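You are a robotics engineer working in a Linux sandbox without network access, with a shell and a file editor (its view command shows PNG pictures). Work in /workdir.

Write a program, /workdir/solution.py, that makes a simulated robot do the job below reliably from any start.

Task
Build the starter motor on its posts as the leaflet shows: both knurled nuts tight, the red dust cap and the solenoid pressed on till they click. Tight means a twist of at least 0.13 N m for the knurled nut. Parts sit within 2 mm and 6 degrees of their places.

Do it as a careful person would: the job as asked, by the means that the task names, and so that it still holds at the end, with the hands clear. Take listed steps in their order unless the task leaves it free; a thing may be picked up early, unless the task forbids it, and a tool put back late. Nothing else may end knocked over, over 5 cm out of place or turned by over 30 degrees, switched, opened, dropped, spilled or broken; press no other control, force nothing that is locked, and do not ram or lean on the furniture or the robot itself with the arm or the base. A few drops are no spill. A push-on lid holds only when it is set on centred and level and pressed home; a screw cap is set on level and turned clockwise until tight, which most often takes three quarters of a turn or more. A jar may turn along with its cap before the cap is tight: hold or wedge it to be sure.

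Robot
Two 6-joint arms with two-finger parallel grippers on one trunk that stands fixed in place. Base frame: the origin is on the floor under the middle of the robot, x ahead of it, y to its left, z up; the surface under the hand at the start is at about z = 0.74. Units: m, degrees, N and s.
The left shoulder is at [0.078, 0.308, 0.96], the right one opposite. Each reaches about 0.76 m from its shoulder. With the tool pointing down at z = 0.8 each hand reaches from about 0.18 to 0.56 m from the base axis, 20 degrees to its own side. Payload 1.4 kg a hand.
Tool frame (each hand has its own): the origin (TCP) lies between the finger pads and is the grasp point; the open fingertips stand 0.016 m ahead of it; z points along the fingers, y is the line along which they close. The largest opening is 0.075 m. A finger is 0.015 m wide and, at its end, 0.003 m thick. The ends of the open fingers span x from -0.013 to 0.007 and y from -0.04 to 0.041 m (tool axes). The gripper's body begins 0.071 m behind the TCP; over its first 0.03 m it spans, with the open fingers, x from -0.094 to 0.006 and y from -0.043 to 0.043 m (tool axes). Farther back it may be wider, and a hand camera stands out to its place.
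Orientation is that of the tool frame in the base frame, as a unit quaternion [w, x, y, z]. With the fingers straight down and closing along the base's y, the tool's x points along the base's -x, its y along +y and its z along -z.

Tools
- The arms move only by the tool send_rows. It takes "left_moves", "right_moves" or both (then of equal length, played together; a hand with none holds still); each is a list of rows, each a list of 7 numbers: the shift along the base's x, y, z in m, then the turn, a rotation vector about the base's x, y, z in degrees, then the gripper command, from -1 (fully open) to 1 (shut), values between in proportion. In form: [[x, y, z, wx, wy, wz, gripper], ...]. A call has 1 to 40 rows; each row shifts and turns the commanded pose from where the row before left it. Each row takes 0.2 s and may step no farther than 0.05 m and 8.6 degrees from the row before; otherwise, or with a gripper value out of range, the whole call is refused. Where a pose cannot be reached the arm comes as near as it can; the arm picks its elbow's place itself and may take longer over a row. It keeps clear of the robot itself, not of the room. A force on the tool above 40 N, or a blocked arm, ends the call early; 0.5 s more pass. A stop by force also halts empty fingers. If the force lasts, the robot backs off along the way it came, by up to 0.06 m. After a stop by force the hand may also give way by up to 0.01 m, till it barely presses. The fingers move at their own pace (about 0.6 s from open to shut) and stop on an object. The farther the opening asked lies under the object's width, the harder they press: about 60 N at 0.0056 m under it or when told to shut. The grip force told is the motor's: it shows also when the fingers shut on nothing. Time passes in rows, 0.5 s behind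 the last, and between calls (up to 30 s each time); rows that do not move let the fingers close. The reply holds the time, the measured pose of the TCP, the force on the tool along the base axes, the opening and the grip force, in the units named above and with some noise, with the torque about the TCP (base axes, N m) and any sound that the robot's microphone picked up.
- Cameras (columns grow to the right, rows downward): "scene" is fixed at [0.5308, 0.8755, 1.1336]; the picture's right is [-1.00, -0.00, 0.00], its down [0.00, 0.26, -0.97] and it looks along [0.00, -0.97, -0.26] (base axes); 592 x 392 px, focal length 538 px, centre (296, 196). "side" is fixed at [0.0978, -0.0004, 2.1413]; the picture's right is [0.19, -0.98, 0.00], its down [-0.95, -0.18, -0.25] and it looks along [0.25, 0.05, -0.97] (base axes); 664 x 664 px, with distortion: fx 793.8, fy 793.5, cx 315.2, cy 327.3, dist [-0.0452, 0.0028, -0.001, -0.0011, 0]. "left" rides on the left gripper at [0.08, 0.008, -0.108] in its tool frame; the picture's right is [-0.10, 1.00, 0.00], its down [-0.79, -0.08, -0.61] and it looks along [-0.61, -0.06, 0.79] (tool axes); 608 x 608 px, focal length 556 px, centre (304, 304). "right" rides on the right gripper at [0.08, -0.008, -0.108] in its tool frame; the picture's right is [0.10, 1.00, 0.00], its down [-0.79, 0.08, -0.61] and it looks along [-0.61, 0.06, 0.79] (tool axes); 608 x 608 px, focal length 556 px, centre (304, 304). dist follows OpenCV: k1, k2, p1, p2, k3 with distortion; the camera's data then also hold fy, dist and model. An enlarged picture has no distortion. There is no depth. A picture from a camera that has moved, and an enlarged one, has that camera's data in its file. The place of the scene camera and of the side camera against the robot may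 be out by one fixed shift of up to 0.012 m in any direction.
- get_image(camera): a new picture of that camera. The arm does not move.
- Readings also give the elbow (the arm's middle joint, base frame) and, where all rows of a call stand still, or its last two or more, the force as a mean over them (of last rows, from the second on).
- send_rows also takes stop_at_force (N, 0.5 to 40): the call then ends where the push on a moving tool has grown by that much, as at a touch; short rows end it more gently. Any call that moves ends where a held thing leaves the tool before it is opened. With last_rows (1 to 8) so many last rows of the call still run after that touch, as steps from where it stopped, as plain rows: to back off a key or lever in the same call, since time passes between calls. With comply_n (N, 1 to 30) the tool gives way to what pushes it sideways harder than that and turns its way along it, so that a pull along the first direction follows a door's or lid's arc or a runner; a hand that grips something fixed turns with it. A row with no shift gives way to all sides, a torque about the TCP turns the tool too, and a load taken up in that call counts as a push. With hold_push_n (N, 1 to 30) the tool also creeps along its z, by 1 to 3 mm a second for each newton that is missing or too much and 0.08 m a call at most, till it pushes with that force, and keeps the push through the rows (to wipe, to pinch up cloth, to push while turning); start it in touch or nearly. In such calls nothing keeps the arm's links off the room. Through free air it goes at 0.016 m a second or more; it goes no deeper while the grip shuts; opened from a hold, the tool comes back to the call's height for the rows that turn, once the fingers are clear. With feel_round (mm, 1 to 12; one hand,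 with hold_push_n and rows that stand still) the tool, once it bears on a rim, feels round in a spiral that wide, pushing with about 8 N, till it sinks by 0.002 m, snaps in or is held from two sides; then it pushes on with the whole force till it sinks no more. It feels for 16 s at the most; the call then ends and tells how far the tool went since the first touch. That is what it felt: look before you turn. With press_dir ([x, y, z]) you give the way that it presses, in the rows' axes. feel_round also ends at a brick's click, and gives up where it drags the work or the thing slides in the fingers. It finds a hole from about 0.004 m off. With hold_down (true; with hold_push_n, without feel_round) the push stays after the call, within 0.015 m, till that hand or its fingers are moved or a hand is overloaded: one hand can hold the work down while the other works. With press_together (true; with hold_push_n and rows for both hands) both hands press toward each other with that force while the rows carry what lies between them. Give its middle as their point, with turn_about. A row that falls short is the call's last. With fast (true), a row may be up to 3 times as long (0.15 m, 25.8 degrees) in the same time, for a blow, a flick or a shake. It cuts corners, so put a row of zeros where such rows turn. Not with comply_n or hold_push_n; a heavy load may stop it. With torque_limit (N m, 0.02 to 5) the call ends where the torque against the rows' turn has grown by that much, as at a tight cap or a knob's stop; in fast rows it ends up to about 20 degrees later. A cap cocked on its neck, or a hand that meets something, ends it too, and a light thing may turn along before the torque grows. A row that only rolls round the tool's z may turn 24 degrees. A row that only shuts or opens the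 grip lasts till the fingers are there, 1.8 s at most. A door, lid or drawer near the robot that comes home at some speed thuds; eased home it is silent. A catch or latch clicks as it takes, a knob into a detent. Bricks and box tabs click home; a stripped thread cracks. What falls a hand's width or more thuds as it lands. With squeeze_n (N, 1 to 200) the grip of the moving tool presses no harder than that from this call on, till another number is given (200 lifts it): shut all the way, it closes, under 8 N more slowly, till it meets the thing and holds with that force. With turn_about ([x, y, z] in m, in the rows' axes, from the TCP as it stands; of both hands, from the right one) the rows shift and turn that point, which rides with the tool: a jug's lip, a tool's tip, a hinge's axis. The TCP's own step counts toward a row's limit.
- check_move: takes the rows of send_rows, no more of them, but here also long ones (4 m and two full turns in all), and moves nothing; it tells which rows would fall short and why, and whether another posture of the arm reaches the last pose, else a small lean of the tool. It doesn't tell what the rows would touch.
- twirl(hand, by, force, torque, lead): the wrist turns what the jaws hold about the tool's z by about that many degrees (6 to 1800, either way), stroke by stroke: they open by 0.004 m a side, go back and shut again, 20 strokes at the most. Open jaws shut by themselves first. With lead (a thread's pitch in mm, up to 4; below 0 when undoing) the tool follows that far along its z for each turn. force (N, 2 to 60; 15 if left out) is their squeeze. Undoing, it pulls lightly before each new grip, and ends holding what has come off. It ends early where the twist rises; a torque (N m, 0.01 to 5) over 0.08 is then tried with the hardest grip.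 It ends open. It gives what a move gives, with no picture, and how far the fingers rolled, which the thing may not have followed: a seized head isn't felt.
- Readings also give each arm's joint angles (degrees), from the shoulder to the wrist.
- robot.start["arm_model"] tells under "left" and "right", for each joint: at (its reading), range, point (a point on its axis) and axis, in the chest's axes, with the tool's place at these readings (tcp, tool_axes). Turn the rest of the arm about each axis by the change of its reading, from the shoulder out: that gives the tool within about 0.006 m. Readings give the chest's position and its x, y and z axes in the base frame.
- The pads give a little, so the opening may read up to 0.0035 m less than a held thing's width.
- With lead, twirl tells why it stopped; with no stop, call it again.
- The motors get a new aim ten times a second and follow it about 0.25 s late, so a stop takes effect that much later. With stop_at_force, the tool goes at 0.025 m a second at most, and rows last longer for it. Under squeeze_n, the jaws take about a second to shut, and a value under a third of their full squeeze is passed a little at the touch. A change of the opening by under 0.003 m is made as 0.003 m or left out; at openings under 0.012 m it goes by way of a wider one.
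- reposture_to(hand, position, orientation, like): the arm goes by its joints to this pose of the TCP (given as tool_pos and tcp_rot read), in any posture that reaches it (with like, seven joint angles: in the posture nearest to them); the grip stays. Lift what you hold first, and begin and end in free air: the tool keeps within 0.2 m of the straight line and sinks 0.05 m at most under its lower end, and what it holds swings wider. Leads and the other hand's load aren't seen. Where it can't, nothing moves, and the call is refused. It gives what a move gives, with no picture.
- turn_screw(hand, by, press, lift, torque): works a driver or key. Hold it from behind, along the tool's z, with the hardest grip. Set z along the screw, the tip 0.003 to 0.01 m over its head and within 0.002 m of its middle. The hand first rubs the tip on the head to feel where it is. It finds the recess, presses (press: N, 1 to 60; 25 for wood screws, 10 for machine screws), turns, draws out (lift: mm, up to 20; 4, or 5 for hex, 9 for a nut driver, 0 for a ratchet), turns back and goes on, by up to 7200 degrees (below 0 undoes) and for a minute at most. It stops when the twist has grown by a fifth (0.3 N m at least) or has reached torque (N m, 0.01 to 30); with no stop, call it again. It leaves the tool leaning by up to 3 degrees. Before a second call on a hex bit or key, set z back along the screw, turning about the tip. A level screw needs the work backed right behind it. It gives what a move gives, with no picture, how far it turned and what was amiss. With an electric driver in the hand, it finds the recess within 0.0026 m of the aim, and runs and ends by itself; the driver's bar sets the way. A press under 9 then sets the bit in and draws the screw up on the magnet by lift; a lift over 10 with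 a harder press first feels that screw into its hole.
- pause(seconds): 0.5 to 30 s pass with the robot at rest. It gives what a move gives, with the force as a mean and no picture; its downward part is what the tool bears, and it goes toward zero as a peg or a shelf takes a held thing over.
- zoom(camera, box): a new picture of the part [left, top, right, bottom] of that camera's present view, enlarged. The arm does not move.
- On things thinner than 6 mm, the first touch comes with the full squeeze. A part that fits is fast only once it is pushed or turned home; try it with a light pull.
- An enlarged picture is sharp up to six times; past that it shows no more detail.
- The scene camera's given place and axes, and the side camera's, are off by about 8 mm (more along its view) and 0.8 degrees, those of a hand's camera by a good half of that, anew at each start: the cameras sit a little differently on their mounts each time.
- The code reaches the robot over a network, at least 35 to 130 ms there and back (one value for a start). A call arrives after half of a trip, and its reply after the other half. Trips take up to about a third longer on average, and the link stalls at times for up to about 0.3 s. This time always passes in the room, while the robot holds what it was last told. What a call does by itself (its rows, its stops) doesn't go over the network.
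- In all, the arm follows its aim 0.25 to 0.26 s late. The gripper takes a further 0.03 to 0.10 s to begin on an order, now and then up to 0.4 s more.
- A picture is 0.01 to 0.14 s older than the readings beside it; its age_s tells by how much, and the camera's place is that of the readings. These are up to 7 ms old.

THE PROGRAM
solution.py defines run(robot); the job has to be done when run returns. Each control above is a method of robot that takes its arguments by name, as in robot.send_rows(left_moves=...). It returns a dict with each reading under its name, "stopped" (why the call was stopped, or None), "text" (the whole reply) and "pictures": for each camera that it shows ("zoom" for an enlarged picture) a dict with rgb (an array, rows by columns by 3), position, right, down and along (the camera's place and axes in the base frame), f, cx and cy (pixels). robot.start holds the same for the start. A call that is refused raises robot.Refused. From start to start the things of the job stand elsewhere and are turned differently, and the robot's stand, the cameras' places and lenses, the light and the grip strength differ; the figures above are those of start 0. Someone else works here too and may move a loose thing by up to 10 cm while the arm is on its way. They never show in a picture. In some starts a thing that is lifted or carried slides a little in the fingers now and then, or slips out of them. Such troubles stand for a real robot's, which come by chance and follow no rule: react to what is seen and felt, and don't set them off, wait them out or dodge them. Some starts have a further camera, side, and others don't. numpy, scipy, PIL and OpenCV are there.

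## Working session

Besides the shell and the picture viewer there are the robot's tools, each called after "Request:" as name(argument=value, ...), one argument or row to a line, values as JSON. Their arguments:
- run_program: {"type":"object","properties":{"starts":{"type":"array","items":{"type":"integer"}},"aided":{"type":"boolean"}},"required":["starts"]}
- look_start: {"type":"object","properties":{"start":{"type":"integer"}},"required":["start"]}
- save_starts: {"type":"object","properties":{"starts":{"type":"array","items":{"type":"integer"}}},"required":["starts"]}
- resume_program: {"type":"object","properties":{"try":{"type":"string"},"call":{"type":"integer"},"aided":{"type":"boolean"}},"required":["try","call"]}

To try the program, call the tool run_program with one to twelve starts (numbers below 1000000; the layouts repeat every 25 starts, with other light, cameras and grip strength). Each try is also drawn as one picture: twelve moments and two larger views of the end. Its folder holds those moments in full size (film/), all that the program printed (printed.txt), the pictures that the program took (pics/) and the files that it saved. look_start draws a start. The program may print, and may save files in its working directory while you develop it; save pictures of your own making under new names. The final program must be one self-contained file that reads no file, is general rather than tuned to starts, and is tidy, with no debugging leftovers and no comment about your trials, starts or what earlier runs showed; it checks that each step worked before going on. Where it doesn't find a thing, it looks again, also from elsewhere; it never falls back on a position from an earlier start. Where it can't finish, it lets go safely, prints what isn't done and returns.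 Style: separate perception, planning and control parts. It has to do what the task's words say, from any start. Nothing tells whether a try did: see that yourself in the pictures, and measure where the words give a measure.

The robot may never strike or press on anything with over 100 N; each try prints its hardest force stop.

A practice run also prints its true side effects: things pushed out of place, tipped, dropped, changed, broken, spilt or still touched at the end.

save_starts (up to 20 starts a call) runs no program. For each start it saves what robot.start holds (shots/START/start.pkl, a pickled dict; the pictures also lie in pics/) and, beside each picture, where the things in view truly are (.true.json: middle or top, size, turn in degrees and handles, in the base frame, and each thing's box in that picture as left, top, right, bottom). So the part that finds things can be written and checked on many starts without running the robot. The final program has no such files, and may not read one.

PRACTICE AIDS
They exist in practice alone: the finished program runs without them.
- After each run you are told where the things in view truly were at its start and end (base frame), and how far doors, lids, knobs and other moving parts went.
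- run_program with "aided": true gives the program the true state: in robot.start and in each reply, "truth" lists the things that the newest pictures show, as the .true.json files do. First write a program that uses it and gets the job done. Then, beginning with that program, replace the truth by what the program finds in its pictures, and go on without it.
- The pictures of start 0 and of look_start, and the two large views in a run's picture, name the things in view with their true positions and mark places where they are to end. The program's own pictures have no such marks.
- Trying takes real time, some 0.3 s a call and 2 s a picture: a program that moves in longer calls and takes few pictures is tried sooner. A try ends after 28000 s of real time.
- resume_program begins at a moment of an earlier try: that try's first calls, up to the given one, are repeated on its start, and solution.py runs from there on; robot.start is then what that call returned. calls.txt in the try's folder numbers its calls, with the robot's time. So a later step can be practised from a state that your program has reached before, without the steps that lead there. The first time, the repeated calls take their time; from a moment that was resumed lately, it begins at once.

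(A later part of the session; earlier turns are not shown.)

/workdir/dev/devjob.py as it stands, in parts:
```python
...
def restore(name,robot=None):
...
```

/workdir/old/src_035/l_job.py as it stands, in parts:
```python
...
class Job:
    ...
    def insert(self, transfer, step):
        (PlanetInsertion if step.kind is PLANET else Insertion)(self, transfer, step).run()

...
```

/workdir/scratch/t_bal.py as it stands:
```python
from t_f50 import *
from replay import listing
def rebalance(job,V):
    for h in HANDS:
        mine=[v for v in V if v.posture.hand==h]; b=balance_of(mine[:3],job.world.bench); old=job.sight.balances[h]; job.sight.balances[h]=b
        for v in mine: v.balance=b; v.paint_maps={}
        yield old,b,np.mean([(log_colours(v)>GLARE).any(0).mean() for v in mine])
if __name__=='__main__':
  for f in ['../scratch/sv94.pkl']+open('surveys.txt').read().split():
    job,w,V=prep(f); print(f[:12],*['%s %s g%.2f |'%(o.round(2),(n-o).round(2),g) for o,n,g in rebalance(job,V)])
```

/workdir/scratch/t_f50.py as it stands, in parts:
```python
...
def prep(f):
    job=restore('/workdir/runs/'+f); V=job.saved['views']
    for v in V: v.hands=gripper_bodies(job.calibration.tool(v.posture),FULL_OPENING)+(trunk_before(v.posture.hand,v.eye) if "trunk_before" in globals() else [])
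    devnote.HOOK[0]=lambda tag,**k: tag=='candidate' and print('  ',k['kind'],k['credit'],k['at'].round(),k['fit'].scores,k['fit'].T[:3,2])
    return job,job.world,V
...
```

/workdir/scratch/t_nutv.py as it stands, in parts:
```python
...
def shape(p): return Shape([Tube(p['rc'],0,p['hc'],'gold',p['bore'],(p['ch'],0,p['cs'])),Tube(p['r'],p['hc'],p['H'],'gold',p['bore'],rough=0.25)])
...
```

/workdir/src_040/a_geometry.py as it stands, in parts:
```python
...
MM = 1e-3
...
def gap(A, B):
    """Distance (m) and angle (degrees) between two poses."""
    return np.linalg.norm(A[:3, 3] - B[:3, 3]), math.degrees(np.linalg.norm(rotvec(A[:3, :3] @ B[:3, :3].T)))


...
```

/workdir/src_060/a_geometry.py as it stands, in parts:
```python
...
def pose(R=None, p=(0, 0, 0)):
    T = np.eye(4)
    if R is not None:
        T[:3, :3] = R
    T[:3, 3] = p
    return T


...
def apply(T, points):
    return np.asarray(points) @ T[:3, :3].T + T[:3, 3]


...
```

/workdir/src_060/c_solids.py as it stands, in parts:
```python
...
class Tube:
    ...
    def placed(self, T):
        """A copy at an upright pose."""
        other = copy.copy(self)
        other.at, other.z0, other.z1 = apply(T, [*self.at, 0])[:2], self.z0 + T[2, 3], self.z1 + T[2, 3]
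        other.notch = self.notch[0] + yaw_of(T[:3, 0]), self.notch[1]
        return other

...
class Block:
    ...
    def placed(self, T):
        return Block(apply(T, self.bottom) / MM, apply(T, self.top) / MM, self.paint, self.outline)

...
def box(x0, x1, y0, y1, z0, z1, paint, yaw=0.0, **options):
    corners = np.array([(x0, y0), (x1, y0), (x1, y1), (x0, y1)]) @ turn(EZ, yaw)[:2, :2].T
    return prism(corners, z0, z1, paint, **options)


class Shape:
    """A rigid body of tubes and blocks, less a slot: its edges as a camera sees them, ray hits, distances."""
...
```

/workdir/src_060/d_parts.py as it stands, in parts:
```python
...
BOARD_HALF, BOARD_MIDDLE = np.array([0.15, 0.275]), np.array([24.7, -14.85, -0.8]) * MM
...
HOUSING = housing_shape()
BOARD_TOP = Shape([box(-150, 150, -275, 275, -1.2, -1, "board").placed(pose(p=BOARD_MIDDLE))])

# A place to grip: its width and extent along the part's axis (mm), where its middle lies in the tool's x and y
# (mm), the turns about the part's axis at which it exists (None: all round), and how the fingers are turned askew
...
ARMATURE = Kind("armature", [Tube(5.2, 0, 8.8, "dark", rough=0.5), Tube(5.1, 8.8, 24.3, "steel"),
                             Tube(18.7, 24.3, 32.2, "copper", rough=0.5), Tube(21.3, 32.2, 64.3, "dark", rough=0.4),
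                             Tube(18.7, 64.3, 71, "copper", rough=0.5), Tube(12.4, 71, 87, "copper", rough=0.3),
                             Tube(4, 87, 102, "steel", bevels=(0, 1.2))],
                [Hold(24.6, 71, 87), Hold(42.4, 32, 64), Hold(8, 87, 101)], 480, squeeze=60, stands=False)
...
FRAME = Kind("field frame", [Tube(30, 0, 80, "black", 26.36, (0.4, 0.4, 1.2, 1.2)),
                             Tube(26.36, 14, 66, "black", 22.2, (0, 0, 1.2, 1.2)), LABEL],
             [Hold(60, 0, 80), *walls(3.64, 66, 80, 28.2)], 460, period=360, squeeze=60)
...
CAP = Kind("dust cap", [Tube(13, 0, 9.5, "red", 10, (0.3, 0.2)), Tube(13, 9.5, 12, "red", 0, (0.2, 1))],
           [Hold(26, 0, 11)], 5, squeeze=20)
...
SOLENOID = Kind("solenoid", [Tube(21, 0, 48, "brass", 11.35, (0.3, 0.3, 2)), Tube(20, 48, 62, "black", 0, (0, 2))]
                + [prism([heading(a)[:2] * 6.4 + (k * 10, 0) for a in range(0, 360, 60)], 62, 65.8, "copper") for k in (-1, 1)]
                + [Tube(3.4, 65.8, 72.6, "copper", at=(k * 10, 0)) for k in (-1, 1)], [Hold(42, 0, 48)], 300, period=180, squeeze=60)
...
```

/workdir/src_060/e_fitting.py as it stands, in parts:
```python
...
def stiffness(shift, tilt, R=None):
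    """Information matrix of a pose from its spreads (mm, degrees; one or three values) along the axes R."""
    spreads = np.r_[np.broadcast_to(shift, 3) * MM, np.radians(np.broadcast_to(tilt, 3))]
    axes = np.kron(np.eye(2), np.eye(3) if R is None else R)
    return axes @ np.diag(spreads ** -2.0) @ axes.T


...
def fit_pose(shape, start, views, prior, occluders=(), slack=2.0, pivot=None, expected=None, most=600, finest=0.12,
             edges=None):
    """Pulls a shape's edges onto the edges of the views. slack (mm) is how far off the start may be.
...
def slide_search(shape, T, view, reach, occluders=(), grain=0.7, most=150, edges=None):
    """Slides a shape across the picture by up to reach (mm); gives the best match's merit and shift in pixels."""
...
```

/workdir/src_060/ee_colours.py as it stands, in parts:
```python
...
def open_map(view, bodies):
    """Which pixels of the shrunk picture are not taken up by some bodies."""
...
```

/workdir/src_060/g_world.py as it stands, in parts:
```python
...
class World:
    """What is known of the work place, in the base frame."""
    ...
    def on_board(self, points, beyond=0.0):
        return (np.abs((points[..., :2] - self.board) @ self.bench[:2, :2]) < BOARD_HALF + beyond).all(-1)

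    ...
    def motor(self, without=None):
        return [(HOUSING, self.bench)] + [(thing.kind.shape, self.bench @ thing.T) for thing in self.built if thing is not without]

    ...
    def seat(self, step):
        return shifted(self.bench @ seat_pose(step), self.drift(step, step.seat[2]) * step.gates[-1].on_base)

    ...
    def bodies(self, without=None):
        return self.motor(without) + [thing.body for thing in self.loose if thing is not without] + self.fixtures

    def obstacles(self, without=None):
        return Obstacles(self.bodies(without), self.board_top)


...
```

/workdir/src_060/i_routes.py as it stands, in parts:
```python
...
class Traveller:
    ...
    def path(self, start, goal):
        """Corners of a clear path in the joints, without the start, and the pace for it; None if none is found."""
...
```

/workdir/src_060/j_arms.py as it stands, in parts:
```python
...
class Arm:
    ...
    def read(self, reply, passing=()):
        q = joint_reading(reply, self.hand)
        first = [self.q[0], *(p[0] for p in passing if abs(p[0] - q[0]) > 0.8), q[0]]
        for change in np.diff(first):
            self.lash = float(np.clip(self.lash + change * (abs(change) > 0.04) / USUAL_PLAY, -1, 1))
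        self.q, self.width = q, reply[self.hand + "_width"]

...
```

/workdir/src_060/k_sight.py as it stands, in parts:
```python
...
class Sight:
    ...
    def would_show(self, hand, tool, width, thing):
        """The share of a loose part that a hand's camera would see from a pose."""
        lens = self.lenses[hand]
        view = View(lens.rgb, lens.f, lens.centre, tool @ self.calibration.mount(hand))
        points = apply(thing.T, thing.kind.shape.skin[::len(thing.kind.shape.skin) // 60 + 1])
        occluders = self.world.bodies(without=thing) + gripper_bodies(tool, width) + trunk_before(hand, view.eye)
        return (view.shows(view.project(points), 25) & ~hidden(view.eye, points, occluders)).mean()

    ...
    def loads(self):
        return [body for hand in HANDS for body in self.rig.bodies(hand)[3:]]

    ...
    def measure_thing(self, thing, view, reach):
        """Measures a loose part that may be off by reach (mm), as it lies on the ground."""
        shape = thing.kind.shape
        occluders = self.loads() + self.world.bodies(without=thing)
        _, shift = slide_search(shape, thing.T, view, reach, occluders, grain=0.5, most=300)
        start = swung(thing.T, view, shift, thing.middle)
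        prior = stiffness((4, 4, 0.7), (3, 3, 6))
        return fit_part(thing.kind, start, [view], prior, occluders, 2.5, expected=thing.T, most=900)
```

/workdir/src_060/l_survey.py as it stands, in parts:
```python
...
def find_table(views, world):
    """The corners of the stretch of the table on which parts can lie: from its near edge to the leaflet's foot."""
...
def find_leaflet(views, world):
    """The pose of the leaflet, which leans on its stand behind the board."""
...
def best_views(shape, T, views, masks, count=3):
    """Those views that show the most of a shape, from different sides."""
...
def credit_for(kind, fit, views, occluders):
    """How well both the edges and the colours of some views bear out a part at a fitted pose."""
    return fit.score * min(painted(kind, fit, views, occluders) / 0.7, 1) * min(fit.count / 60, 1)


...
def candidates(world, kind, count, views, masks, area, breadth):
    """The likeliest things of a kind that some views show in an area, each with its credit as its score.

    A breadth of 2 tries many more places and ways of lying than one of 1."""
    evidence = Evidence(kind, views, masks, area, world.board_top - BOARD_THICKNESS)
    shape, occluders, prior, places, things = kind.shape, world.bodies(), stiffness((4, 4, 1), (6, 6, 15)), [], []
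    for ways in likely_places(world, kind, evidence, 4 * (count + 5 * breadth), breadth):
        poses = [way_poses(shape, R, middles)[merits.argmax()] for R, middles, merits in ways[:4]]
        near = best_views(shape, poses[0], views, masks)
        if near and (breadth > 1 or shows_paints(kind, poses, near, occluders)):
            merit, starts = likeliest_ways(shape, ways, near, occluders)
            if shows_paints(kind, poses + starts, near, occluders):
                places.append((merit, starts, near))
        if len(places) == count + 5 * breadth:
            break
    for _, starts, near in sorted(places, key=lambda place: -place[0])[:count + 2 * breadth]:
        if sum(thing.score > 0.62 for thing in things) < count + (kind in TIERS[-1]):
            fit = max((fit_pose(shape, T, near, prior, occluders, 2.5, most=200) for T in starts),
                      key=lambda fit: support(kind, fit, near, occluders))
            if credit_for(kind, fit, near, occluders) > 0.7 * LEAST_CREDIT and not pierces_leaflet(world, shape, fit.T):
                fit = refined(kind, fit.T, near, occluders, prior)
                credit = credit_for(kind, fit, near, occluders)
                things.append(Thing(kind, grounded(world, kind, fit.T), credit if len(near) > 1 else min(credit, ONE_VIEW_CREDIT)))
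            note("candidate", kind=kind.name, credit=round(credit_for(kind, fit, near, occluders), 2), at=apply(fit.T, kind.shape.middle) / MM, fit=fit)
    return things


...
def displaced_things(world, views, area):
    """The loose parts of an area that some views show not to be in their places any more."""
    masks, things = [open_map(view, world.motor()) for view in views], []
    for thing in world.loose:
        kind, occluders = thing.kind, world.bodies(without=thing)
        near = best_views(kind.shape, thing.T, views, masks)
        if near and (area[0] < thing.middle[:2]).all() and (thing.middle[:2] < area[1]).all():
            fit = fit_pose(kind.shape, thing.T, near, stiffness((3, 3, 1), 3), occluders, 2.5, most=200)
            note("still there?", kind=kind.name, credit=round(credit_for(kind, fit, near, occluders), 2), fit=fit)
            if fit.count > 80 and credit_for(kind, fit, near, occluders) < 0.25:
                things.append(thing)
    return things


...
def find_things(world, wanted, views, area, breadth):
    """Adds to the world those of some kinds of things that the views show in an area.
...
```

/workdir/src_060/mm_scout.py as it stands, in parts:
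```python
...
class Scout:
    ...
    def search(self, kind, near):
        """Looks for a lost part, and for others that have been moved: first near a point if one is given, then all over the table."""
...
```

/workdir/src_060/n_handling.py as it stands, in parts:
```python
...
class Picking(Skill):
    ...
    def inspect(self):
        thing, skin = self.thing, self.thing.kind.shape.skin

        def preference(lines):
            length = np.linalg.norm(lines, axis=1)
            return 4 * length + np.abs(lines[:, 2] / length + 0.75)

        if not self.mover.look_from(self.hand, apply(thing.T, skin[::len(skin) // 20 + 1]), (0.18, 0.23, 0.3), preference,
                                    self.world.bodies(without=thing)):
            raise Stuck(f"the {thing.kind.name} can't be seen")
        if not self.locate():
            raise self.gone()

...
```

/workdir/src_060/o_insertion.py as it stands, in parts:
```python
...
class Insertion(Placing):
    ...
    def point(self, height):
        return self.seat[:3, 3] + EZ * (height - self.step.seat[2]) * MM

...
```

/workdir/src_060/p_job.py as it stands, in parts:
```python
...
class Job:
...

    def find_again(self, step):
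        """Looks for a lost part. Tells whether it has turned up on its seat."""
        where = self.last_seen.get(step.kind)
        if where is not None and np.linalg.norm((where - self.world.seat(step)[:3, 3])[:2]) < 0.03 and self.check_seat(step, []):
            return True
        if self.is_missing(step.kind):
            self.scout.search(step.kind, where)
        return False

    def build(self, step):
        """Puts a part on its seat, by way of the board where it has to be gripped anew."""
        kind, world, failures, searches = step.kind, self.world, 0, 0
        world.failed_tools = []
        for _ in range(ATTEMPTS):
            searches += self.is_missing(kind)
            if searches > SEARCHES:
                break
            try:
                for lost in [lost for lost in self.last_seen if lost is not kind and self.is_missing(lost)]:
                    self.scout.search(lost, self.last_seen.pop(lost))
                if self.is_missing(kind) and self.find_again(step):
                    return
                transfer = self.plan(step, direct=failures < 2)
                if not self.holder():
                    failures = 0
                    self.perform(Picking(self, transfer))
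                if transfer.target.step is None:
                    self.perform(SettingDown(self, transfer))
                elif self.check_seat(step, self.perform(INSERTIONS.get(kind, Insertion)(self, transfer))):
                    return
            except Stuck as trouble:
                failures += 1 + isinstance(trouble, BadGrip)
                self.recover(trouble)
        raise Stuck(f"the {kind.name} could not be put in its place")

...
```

```bash
cd /workdir && cat tools/sub.py && python3 - <<'E'
import sys; sys.path.insert(0,'tools')
def rep(f,a,b):
    s=open('src/'+f).read(); assert s.count(a)==1,(f,a,s.count(a)); open('src/'+f,'w').write(s.replace(a,b))
rep('d_parts.py','''BOARD_TOP = Shape([box(-150, 150, -275, 275, -1.2, -1, "board").placed(pose(p=BOARD_MIDDLE))])
''','''BOARD_TOP = Shape([box(-150, 150, -275, 275, -1.2, -1, "board").placed(pose(p=BOARD_MIDDLE))])
BOARD_BODY = Shape([box(-149, 149, -274, 274, -12, -1, "board").placed(pose(p=BOARD_MIDDLE))])
''')
rep('g_world.py','''    def obstacles(self, without=None):
''','''    def occluders(self, point, without=None):
        """The bodies that can hide a part at a point. The board is among them where the part lies beside it."""
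        return self.bodies(without) + [(BOARD_BODY, self.bench)] * (not self.on_board(point))

    def obstacles(self, without=None):
''')
rep('k_sight.py','''        occluders = self.loads() + self.world.bodies(without=thing)
        _, shift = slide_search(shape, thing.T''','''        occluders = self.loads() + self.world.occluders(thing.middle, without=thing)
        _, shift = slide_search(shape, thing.T''')
rep('n_handling.py','''        occluders = self.world.bodies(without=thing)
        fit = self.sight.measure_thing''','''        occluders = self.world.occluders(thing.middle, without=thing)
        fit = self.sight.measure_thing''')
rep('n_handling.py','''                                    self.world.bodies(without=thing)):''','''                                    self.world.occluders(thing.middle, without=thing)):''')
rep('l_survey.py','''    shape, occluders, prior, places, things = kind.shape, world.bodies(), stiffness((4, 4, 1), (6, 6, 15)), [], []
''','''    shape, prior, places, things = kind.shape, stiffness((4, 4, 1), (6, 6, 15)), [], []
''')
rep('l_survey.py','''        near = best_views(shape, poses[0], views, masks)
''','''        near, occluders = best_views(shape, poses[0], views, masks), world.occluders(apply(poses[0], shape.middle))
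''')
rep('l_survey.py','places.append((merit, starts, near))','places.append((merit, starts, near, occluders))')
rep('l_survey.py','for _, starts, near in sorted(places','for _, starts, near, occluders in sorted(places')
rep('l_survey.py','kind, occluders = thing.kind, world.bodies(without=thing)','kind, occluders = thing.kind, world.occluders(thing.middle, without=thing)')
rep('p_job.py','''    def find_again(self, step):
        """Looks for a lost part. Tells whether it has turned up on its seat."""''','''    def find_again(self, step, widely):
        """Looks for a lost part, first where it was last seen unless widely. Tells whether it has turned up on its seat."""''')
rep('p_job.py','self.scout.search(step.kind, where)','self.scout.search(step.kind, None if widely else where)')
rep('p_job.py','self.find_again(step):','self.find_again(step, widely=searches % 3 == 0):')
E
grep -n "find_again\|measure_thing" src/*.py dev/*.py | cut -c1-160
cd scratch && cat > t_131.py <<'E'
from t_f50 import *
import d_parts
for f in sys.argv[1:]:
    job,w,V=prep(f); devnote.HOOK[0]=lambda *a,**k:None
    ref=restore('/workdir/runs/'+f.split('/')[0]+'/s0.pkl').world.loose; devnote.HOOK[0]=lambda *a,**k:None
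    w.loose=ref; masks=[open_map(v,w.motor()) for v in V]; out=f[:12]
    for t in ref:
        if not w.on_board(t.middle):
            near=best_views(t.kind.shape,t.T,V,masks); r=[]
            for occ in (w.bodies(t),w.occluders(t.middle,t)):
                fit=fit_pose(t.kind.shape,t.T,near,stiffness((4,4,1),(6,6,15)),occ,1.5); r.append((credit_for(t.kind,fit,near,occ),fit))
            out+=' | %s %.2f>%.2f d%.1f'%(t.kind.name.split()[-1],r[0][0],r[1][0],gap(r[0][1].T,r[1][1].T)[0]/MM)
    print(out,flush=True)
E
python3 - <<'E' > list131.txt
import glob,os
seen={}
for f in sorted(glob.glob('/workdir/runs/0[45]*/find0[4-9]*.pkl')):
    d=os.path.dirname(f)
    if os.path.exists(d+'/s0.pkl') and f==sorted(glob.glob(d+'/find0*.pkl'))[0]: seen[int(d.split('start')[1])%25]=f[14:]
print('\n'.join(seen[k] for k in sorted(seen)))
E
wc -l list131.txt; time (head -12 list131.txt | xargs timeout 100 python3 t_131.py > a131.txt 2>&1 & tail -n +13 list131.txt | xargs timeout 100 python3 t_131.py > b131.txt 2>&1; wait); cat a131.txt b131.txt | cut -c1-260
```

```text
def sub(f,a,b):
    f='/workdir/'+f if '/' in f else '/workdir/src/'+[x for x in __import__('os').listdir('/workdir/src') if x.startswith(f+'_')][0]
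    s=open(f).read(); assert s.count(a)==1,(f,s.count(a),a); open(f,'w').write(s.replace(a,b))
def between(f,a,z,b):
    f='/workdir/'+f if '/' in f else '/workdir/src/'+[x for x in __import__('os').listdir('/workdir/src') if x.startswith(f+'_')][0]
    s=open(f).read(); assert s.count(a)==1,(f,s.count(a),a); i=s.index(a); j=s.index(z,i+1) if z else len(s); open(f,'w').write(s[:i]+b+s[j:])
src/k_sight.py:261:    def measure_thing(self, thing, view, reach):
src/n_handling.py:47:        fit = self.sight.measure_thing(thing, view, 10)
src/p_job.py:114:    def find_again(self, step, widely):
src/p_job.py:134:                if self.is_missing(kind) and self.find_again(step, widely=searches % 3 == 0):
25 list131.txt
049_start50/ | frame 0.73>0.73 d0.0 | cap 0.80>0.80 d0.0 | armature 0.79>0.79 d0.0 | gear 0.71>0.71 d0.0 | drive 0.75>0.75 d0.0 | plunger 0.72>0.72 d0.0 | fork 0.64>0.64 d0.0 | gear 0.92>0.92 d0.0 | nut 0.81>0.81 d0.0 | gear 0.86>0.86 d0.0 | carrier 0.70>0.70 
054_start1/f | frame 0.78>0.78 d0.0 | armature 0.81>0.81 d0.0 | plate 0.81>0.81 d0.0 | plunger 0.69>0.69 d0.0 | nut 0.89>0.89 d0.0 | gear 0.67>0.72 d0.0 | gear 0.68>0.68 d0.0 | carrier 0.65>0.65 d0.0
049_start52/ | frame 0.80>0.80 d0.0 | cap 0.82>0.82 d0.0 | gear 0.69>0.69 d0.0 | drive 0.80>0.80 d0.0 | plunger 0.71>0.71 d0.0 | gear 0.82>0.82 d0.0 | gear 0.88>0.88 d0.0 | carrier 0.62>0.62 d0.1
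049_start78/ | frame 0.82>0.82 d0.0 | armature 0.74>0.74 d0.0 | plate 0.82>0.82 d0.0 | drive 0.80>0.81 d0.0 | plunger 0.71>0.71 d0.0 | nut 0.91>0.91 d0.0 | spring 0.87>0.87 d0.0 | cap 0.75>0.75 d0.0
054_start4/f | cap 0.80>0.80 d0.0 | gear 0.81>0.81 d0.0 | drive 0.83>0.83 d0.0 | plunger 0.73>0.73 d0.0 | carrier 0.69>0.69 d0.0 | nut 0.93>0.93 d0.0 | gear 0.87>0.87 d0.0 | gear 0.84>0.84 d0.0 | fork 0.74>0.74 d0.0
043_start30/ | armature 0.75>0.75 d0.0 | drive 0.80>0.83 d0.1 | bracket 0.72>0.73 d0.0 | carrier 0.66>0.66 d0.0 | plunger 0.65>0.65 d0.0 | gear 0.77>0.77 d0.0 | spring 0.65>0.68 d0.0
054_start6/f | frame 0.63>0.63 d0.0 | cap 0.81>0.81 d0.0 | solenoid 0.85>0.85 d0.0 | gear 0.83>0.83 d0.0 | bracket 0.73>0.73 d0.0 | plunger 0.72>0.72 d0.0 | carrier 0.63>0.65 d0.0 | nut 0.63>0.68 d0.0
043_start32/ | cap 0.85>0.85 d0.0 | armature 0.81>0.81 d0.0 | gear 0.82>0.82 d0.0 | drive 0.86>0.86 d0.0 | bracket 0.83>0.83 d0.0 | plunger 0.75>0.75 d0.0 | gear 0.95>0.95 d0.0 | nut 0.96>0.96 d0.0 | nut 0.84>0.84 d0.0 | solenoid 0.86>0.86 d0.0
045_start58/ | frame 0.66>0.66 d0.0 | gear 0.74>0.75 d0.0 | plate 0.82>0.83 d0.0 | bracket 0.64>0.64 d0.0 | plunger 0.72>0.72 d0.0 | nut 0.93>0.93 d0.0 | nut 0.85>0.85 d0.0 | carrier 0.73>0.73 d0.0
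054_start9/f | gear 0.80>0.80 d0.0 | plate 0.71>0.71 d0.0 | drive 0.80>0.80 d0.0 | plunger 0.71>0.71 d0.0 | carrier 0.70>0.70 d0.0 | nut 0.85>0.85 d0.0 | gear 0.93>0.93 d0.0 | spring 0.85>0.85 d0.0 | nut 0.95>0.95 d0.0 | gear 0.77>0.77 d0.0 | cap 0.86>0.86 d0.
043_start35/ | solenoid 0.81>0.81 d0.0 | drive 0.87>0.87 d0.0 | plate 0.84>0.84 d0.0 | bracket 0.82>0.82 d0.0 | fork 0.76>0.76 d0.0 | nut 0.92>0.92 d0.0 | gear 0.90>0.90 d0.0 | nut 0.87>0.87 d0.0 | gear 0.75>0.75 d0.0
049_start86/ | frame 0.77>0.77 d0.0 | cap 0.76>0.77 d0.0 | armature 0.74>0.74 d0.0 | drive 0.80>0.82 d0.0 | gear 0.86>0.86 d0.0 | spring 0.77>0.77 d0.0 | gear 0.75>0.75 d0.0
041_start112 | cap 0.81>0.81 d0.0 | armature 0.77>0.77 d0.0 | drive 0.84>0.84 d0.0 | plate 0.81>0.81 d0.0 | plunger 0.68>0.68 d0.0 | gear 0.74>0.74 d0.0 | nut 0.92>0.92 d0.0 | gear 0.86>0.86 d0.0 | solenoid 0.81>0.81 d0.0
045_start63/ | cap 0.83>0.83 d0.0 | gear 0.83>0.83 d0.0 | drive 0.86>0.86 d0.0 | plunger 0.67>0.67 d0.0 | carrier 0.74>0.74 d0.0 | nut 0.93>0.93 d0.0 | frame 0.37>0.38 d0.0 | fork 0.42>0.42 d0.0
051_start89/ | armature 0.78>0.78 d0.0 | gear 0.72>0.80 d0.1 | solenoid 0.73>0.73 d0.0 | bracket 0.76>0.76 d0.0 | carrier 0.61>0.61 d0.0 | gear 0.92>0.92 d0.0 | gear 0.33>0.33 d0.0 | nut 0.60>0.60 d0.0
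058_start115 | armature 0.80>0.80 d0.0 | plate 0.84>0.84 d0.0 | plunger 0.68>0.68 d0.0 | fork 0.68>0.68 d0.0 | spring 0.81>0.81 d0.0 | gear 0.81>0.81 d0.0 | gear 0.71>0.71 d0.0 | gear 0.64>0.64 d0.2 | frame 0.72>0.72 d0.0 | carrier 0.73>0.73 d0.0
045_start66/ | cap 0.82>0.82 d0.0 | gear 0.77>0.77 d0.0 | fork 0.79>0.79 d0.0 | plunger 0.71>0.71 d0.0 | carrier 0.68>0.68 d0.0 | nut 0.96>0.96 d0.0 | gear 0.90>0.90 d0.0 | spring 0.79>0.79 d0.0
045_start67/ | cap 0.85>0.85 d0.0 | gear 0.80>0.80 d0.0 | solenoid 0.74>0.74 d0.0 | plate 0.86>0.86 d0.0 | bracket 0.77>0.79 d0.0 | drive 0.83>0.83 d0.0 | carrier 0.72>0.74 d0.1 | plunger 0.70>0.70 d0.0 | gear 0.89>0.89 d0.0 | nut 0.80>0.80 d0.0 | spring 0.75>
045_start68/ | frame 0.70>0.72 d0.0 | cap 0.79>0.79 d0.0 | armature 0.78>0.78 d0.0 | gear 0.78>0.78 d0.0 | drive 0.78>0.79 d0.1 | fork 0.82>0.82 d0.0 | nut 0.96>0.96 d0.0 | gear 0.88>0.88 d0.0 | gear 0.76>0.76 d0.0 | spring 0.79>0.79 d0.0 | nut 0.90>0.90 d0.0
054_start94/ | cap 0.82>0.82 d0.0 | armature 0.70>0.70 d0.0 | solenoid 0.78>0.78 d0.0 | gear 0.75>0.75 d0.0 | drive 0.79>0.79 d0.0 | plunger 0.69>0.69 d0.0 | nut 0.91>0.91 d0.0 | gear 0.90>0.90 d0.0 | gear 0.86>0.86 d0.0 | gear 0.79>0.79 d0.0 | spring 0.67>0.6
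049_start70/ | armature 0.75>0.75 d0.0 | bracket 0.77>0.77 d0.0 | plate 0.76>0.76 d0.0 | fork 0.76>0.76 d0.0 | carrier 0.66>0.66 d0.0 | plunger 0.63>0.64 d0.1 | nut 0.88>0.88 d0.0 | nut 0.87>0.87 d0.0 | gear 0.79>0.79 d0.0 | spring 0.81>0.81 d0.0 | gear 0.90>0
049_start71/ | frame 0.73>0.73 d0.0 | drive 0.83>0.85 d0.0 | bracket 0.69>0.69 d0.0 | nut 0.89>0.89 d0.0 | nut 0.89>0.89 d0.0 | gear 0.77>0.77 d0.0 | fork 0.80>0.81 d0.0 | carrier 0.69>0.69 d0.0 | plunger 0.68>0.68 d0.0
045_start72/ | plate 0.73>0.73 d0.0 | bracket 0.80>0.80 d0.0 | gear 0.86>0.86 d0.0 | nut 0.79>0.79 d0.0 | gear 0.81>0.81 d0.0 | nut 0.79>0.79 d0.0 | carrier 0.69>0.69 d0.0 | frame 0.81>0.81 d0.0
Traceback (most recent call last):
  File "/workdir/scratch/t_131.py", line 11, in <module>
    fit=fit_pose(t.kind.shape,t.T,near,stiffness((4,4,1),(6,6,15)),occ,1.5); r.append((credit_for(t.kind,fit,near,occ),fit))
  File "/workdir/src/e_fitting.py", line 157, in fit_pose
    finest = max(finest * MM, min(view.pixel_size(apply(T, shape.middle)) for view in views))
                              ~~~^^^^^^^^^^^^^^^^^^^^^^^^^^^^^^^^^^^^^^^^^^^^^^^^^^^^^^^^^^^
ValueError: min() iterable argument is empty
real	0m17.937s
user	0m33.910s
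sys	0m0.910s
```

```bash
cd /workdir/scratch && time ( (timeout 170 python3 t_reg.py $(sed -n '6p;7p' list131.txt) > a131.txt 2>&1 &  timeout 170 python3 t_reg.py $(sed -n '2p;18p' list131.txt) > b131.txt 2>&1; wait) ); cat a131.txt b131.txt | cut -c1-400; cd /workdir && python3 tools/build.py solution_062.py && python3 tools/lint.py solution_062.py; diff solution_060.py solution_062.py
```

```text
043_start30/ leaflet [-3. -4.] table 5.0 | missing [] doubt [] | differ [] 43s
054_start6/f leaflet [0. 0.] table 5.0 | missing [] doubt [] | differ [] 35s
054_start1/f leaflet [-0.  0.] table 5.0 | missing [] doubt [] | differ [] 44s
045_start67/ leaflet [19.  1.] table 5.0 | missing [] doubt [('solenoid', 0.35)] | differ [('solenoid', array([585., -45., 767.]), 0.35)] 39s
4329 lines; longest 156
unused local __init__ layer 1882
unused local check hand 2544
unused local check group 2544
unused local goes_in depth 3955
561a562
> BOARD_BODY = Shape([box(-149, 149, -274, 274, -12, -1, "board").placed(pose(p=BOARD_MIDDLE))])
821a823,826
>     def occluders(self, point, without=None):
>         """The bodies that can hide a part at a point. The board is among them where the part lies beside it."""
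>         return self.bodies(without) + [(BOARD_BODY, self.bench)] * (not self.on_board(point))
> 
1790c1795
<         occluders = self.loads() + self.world.bodies(without=thing)
---
>         occluders = self.loads() + self.world.occluders(thing.middle, without=thing)
2074c2079
<     shape, occluders, prior, places, things = kind.shape, world.bodies(), stiffness((4, 4, 1), (6, 6, 15)), [], []
---
>     shape, prior, places, things = kind.shape, stiffness((4, 4, 1), (6, 6, 15)), [], []
2077c2082
<         near = best_views(shape, poses[0], views, masks)
---
>         near, occluders = best_views(shape, poses[0], views, masks), world.occluders(apply(poses[0], shape.middle))
2081c2086
<                 places.append((merit, starts, near))
---
>                 places.append((merit, starts, near, occluders))
2084c2089
<     for _, starts, near in sorted(places, key=lambda place: -place[0])[:count + 2 * breadth]:
---
>     for _, starts, near, occluders in sorted(places, key=lambda place: -place[0])[:count + 2 * breadth]:
2108c2113
<         kind, occluders = thing.kind, world.bodies(without=thing)
---
>         kind, occluders = thing.kind, world.occluders(thing.middle, without=thing)
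3529c3534
<         occluders = self.world.bodies(without=thing)
---
>         occluders = self.world.occluders(thing.middle, without=thing)
3553c3558
<                                     self.world.bodies(without=thing)):
---
>                                     self.world.occluders(thing.middle, without=thing)):
4223,4224c4228,4229
<     def find_again(self, step):
<         """Looks for a lost part. Tells whether it has turned up on its seat."""
---
>     def find_again(self, step, widely):
>         """Looks for a lost part, first where it was last seen unless widely. Tells whether it has turned up on its seat."""
4229c4234
<             self.scout.search(step.kind, where)
---
>             self.scout.search(step.kind, None if widely else where)
4243c4248
<                 if self.is_missing(kind) and self.find_again(step):
---
>                 if self.is_missing(kind) and self.find_again(step, widely=searches % 3 == 0):
real	1m22.952s
user	2m38.942s
sys	0m0.997s
```

```bash
cd /workdir/scratch && cat > t_132.py <<'E'
from t_bal import *
f=sys.argv[1]
job,w,V=prep(f)
ref=restore('/workdir/runs/'+f.split('/')[0]+'/s0.pkl').world.loose
devnote.HOOK[0]=lambda tag,**k: tag=='candidate' and print('  ',k['kind'],k['credit'],k['at'].round(),k['fit'].scores,k['fit'].T[:3,2])
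if sys.argv[2]=='old': World.occluders=lambda self,point,without=None:self.bodies(without)
list(rebalance(job,V)); w.leaflet=find_leaflet(V,w); area=w.table=find_table(V,w)
w.loose=[t for t in ref if t.kind in (FRAME,ARMATURE,CAP)]
print(sys.argv[2],[(t.middle/MM,t.T[:3,2],t.score) for t in ref if t.kind is SOLENOID])
find_things(w,[SOLENOID],V,area,1)
E
f=$(sed -n 18p list131.txt); (timeout 60 python3 t_132.py $f old > a131.txt 2>&1 & timeout 60 python3 t_132.py $f new > b131.txt 2>&1; wait); cat a131.txt b131.txt
```

```text
old [(array([570.8 , -48.67, 769.49]), array([-0.96, -0.2 ,  0.21]), np.float64(0.7267872095262776))]
   solenoid 0.35 [585. -45. 767.] [0.5  0.59 0.53] [ 0.95  0.18 -0.25]
   solenoid 0.09 [572. -58. 782.] [0.49 0.42 0.26] [ 0.58 -0.01  0.81]
   solenoid 0.11 [263. 426. 762.] [0.18 0.18 0.21] [-0.61 -0.78 -0.08]
new [(array([570.8 , -48.67, 769.49]), array([-0.96, -0.2 ,  0.21]), np.float64(0.7267872095262776))]
   solenoid 0.35 [585. -45. 767.] [0.5  0.59 0.53] [ 0.95  0.18 -0.25]
   solenoid 0.09 [572. -58. 782.] [0.49 0.42 0.26] [ 0.58 -0.01  0.81]
   solenoid 0.11 [263. 426. 762.] [0.18 0.18 0.21] [-0.61 -0.78 -0.08]
```

```bash
cd /workdir && cp -r src src_062 && cp solution_062.py solution.py && python3 -c "import solution" && grep -nE "note\(|pickle|open\(|truth" solution.py | head
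```

```text
(no output)
```

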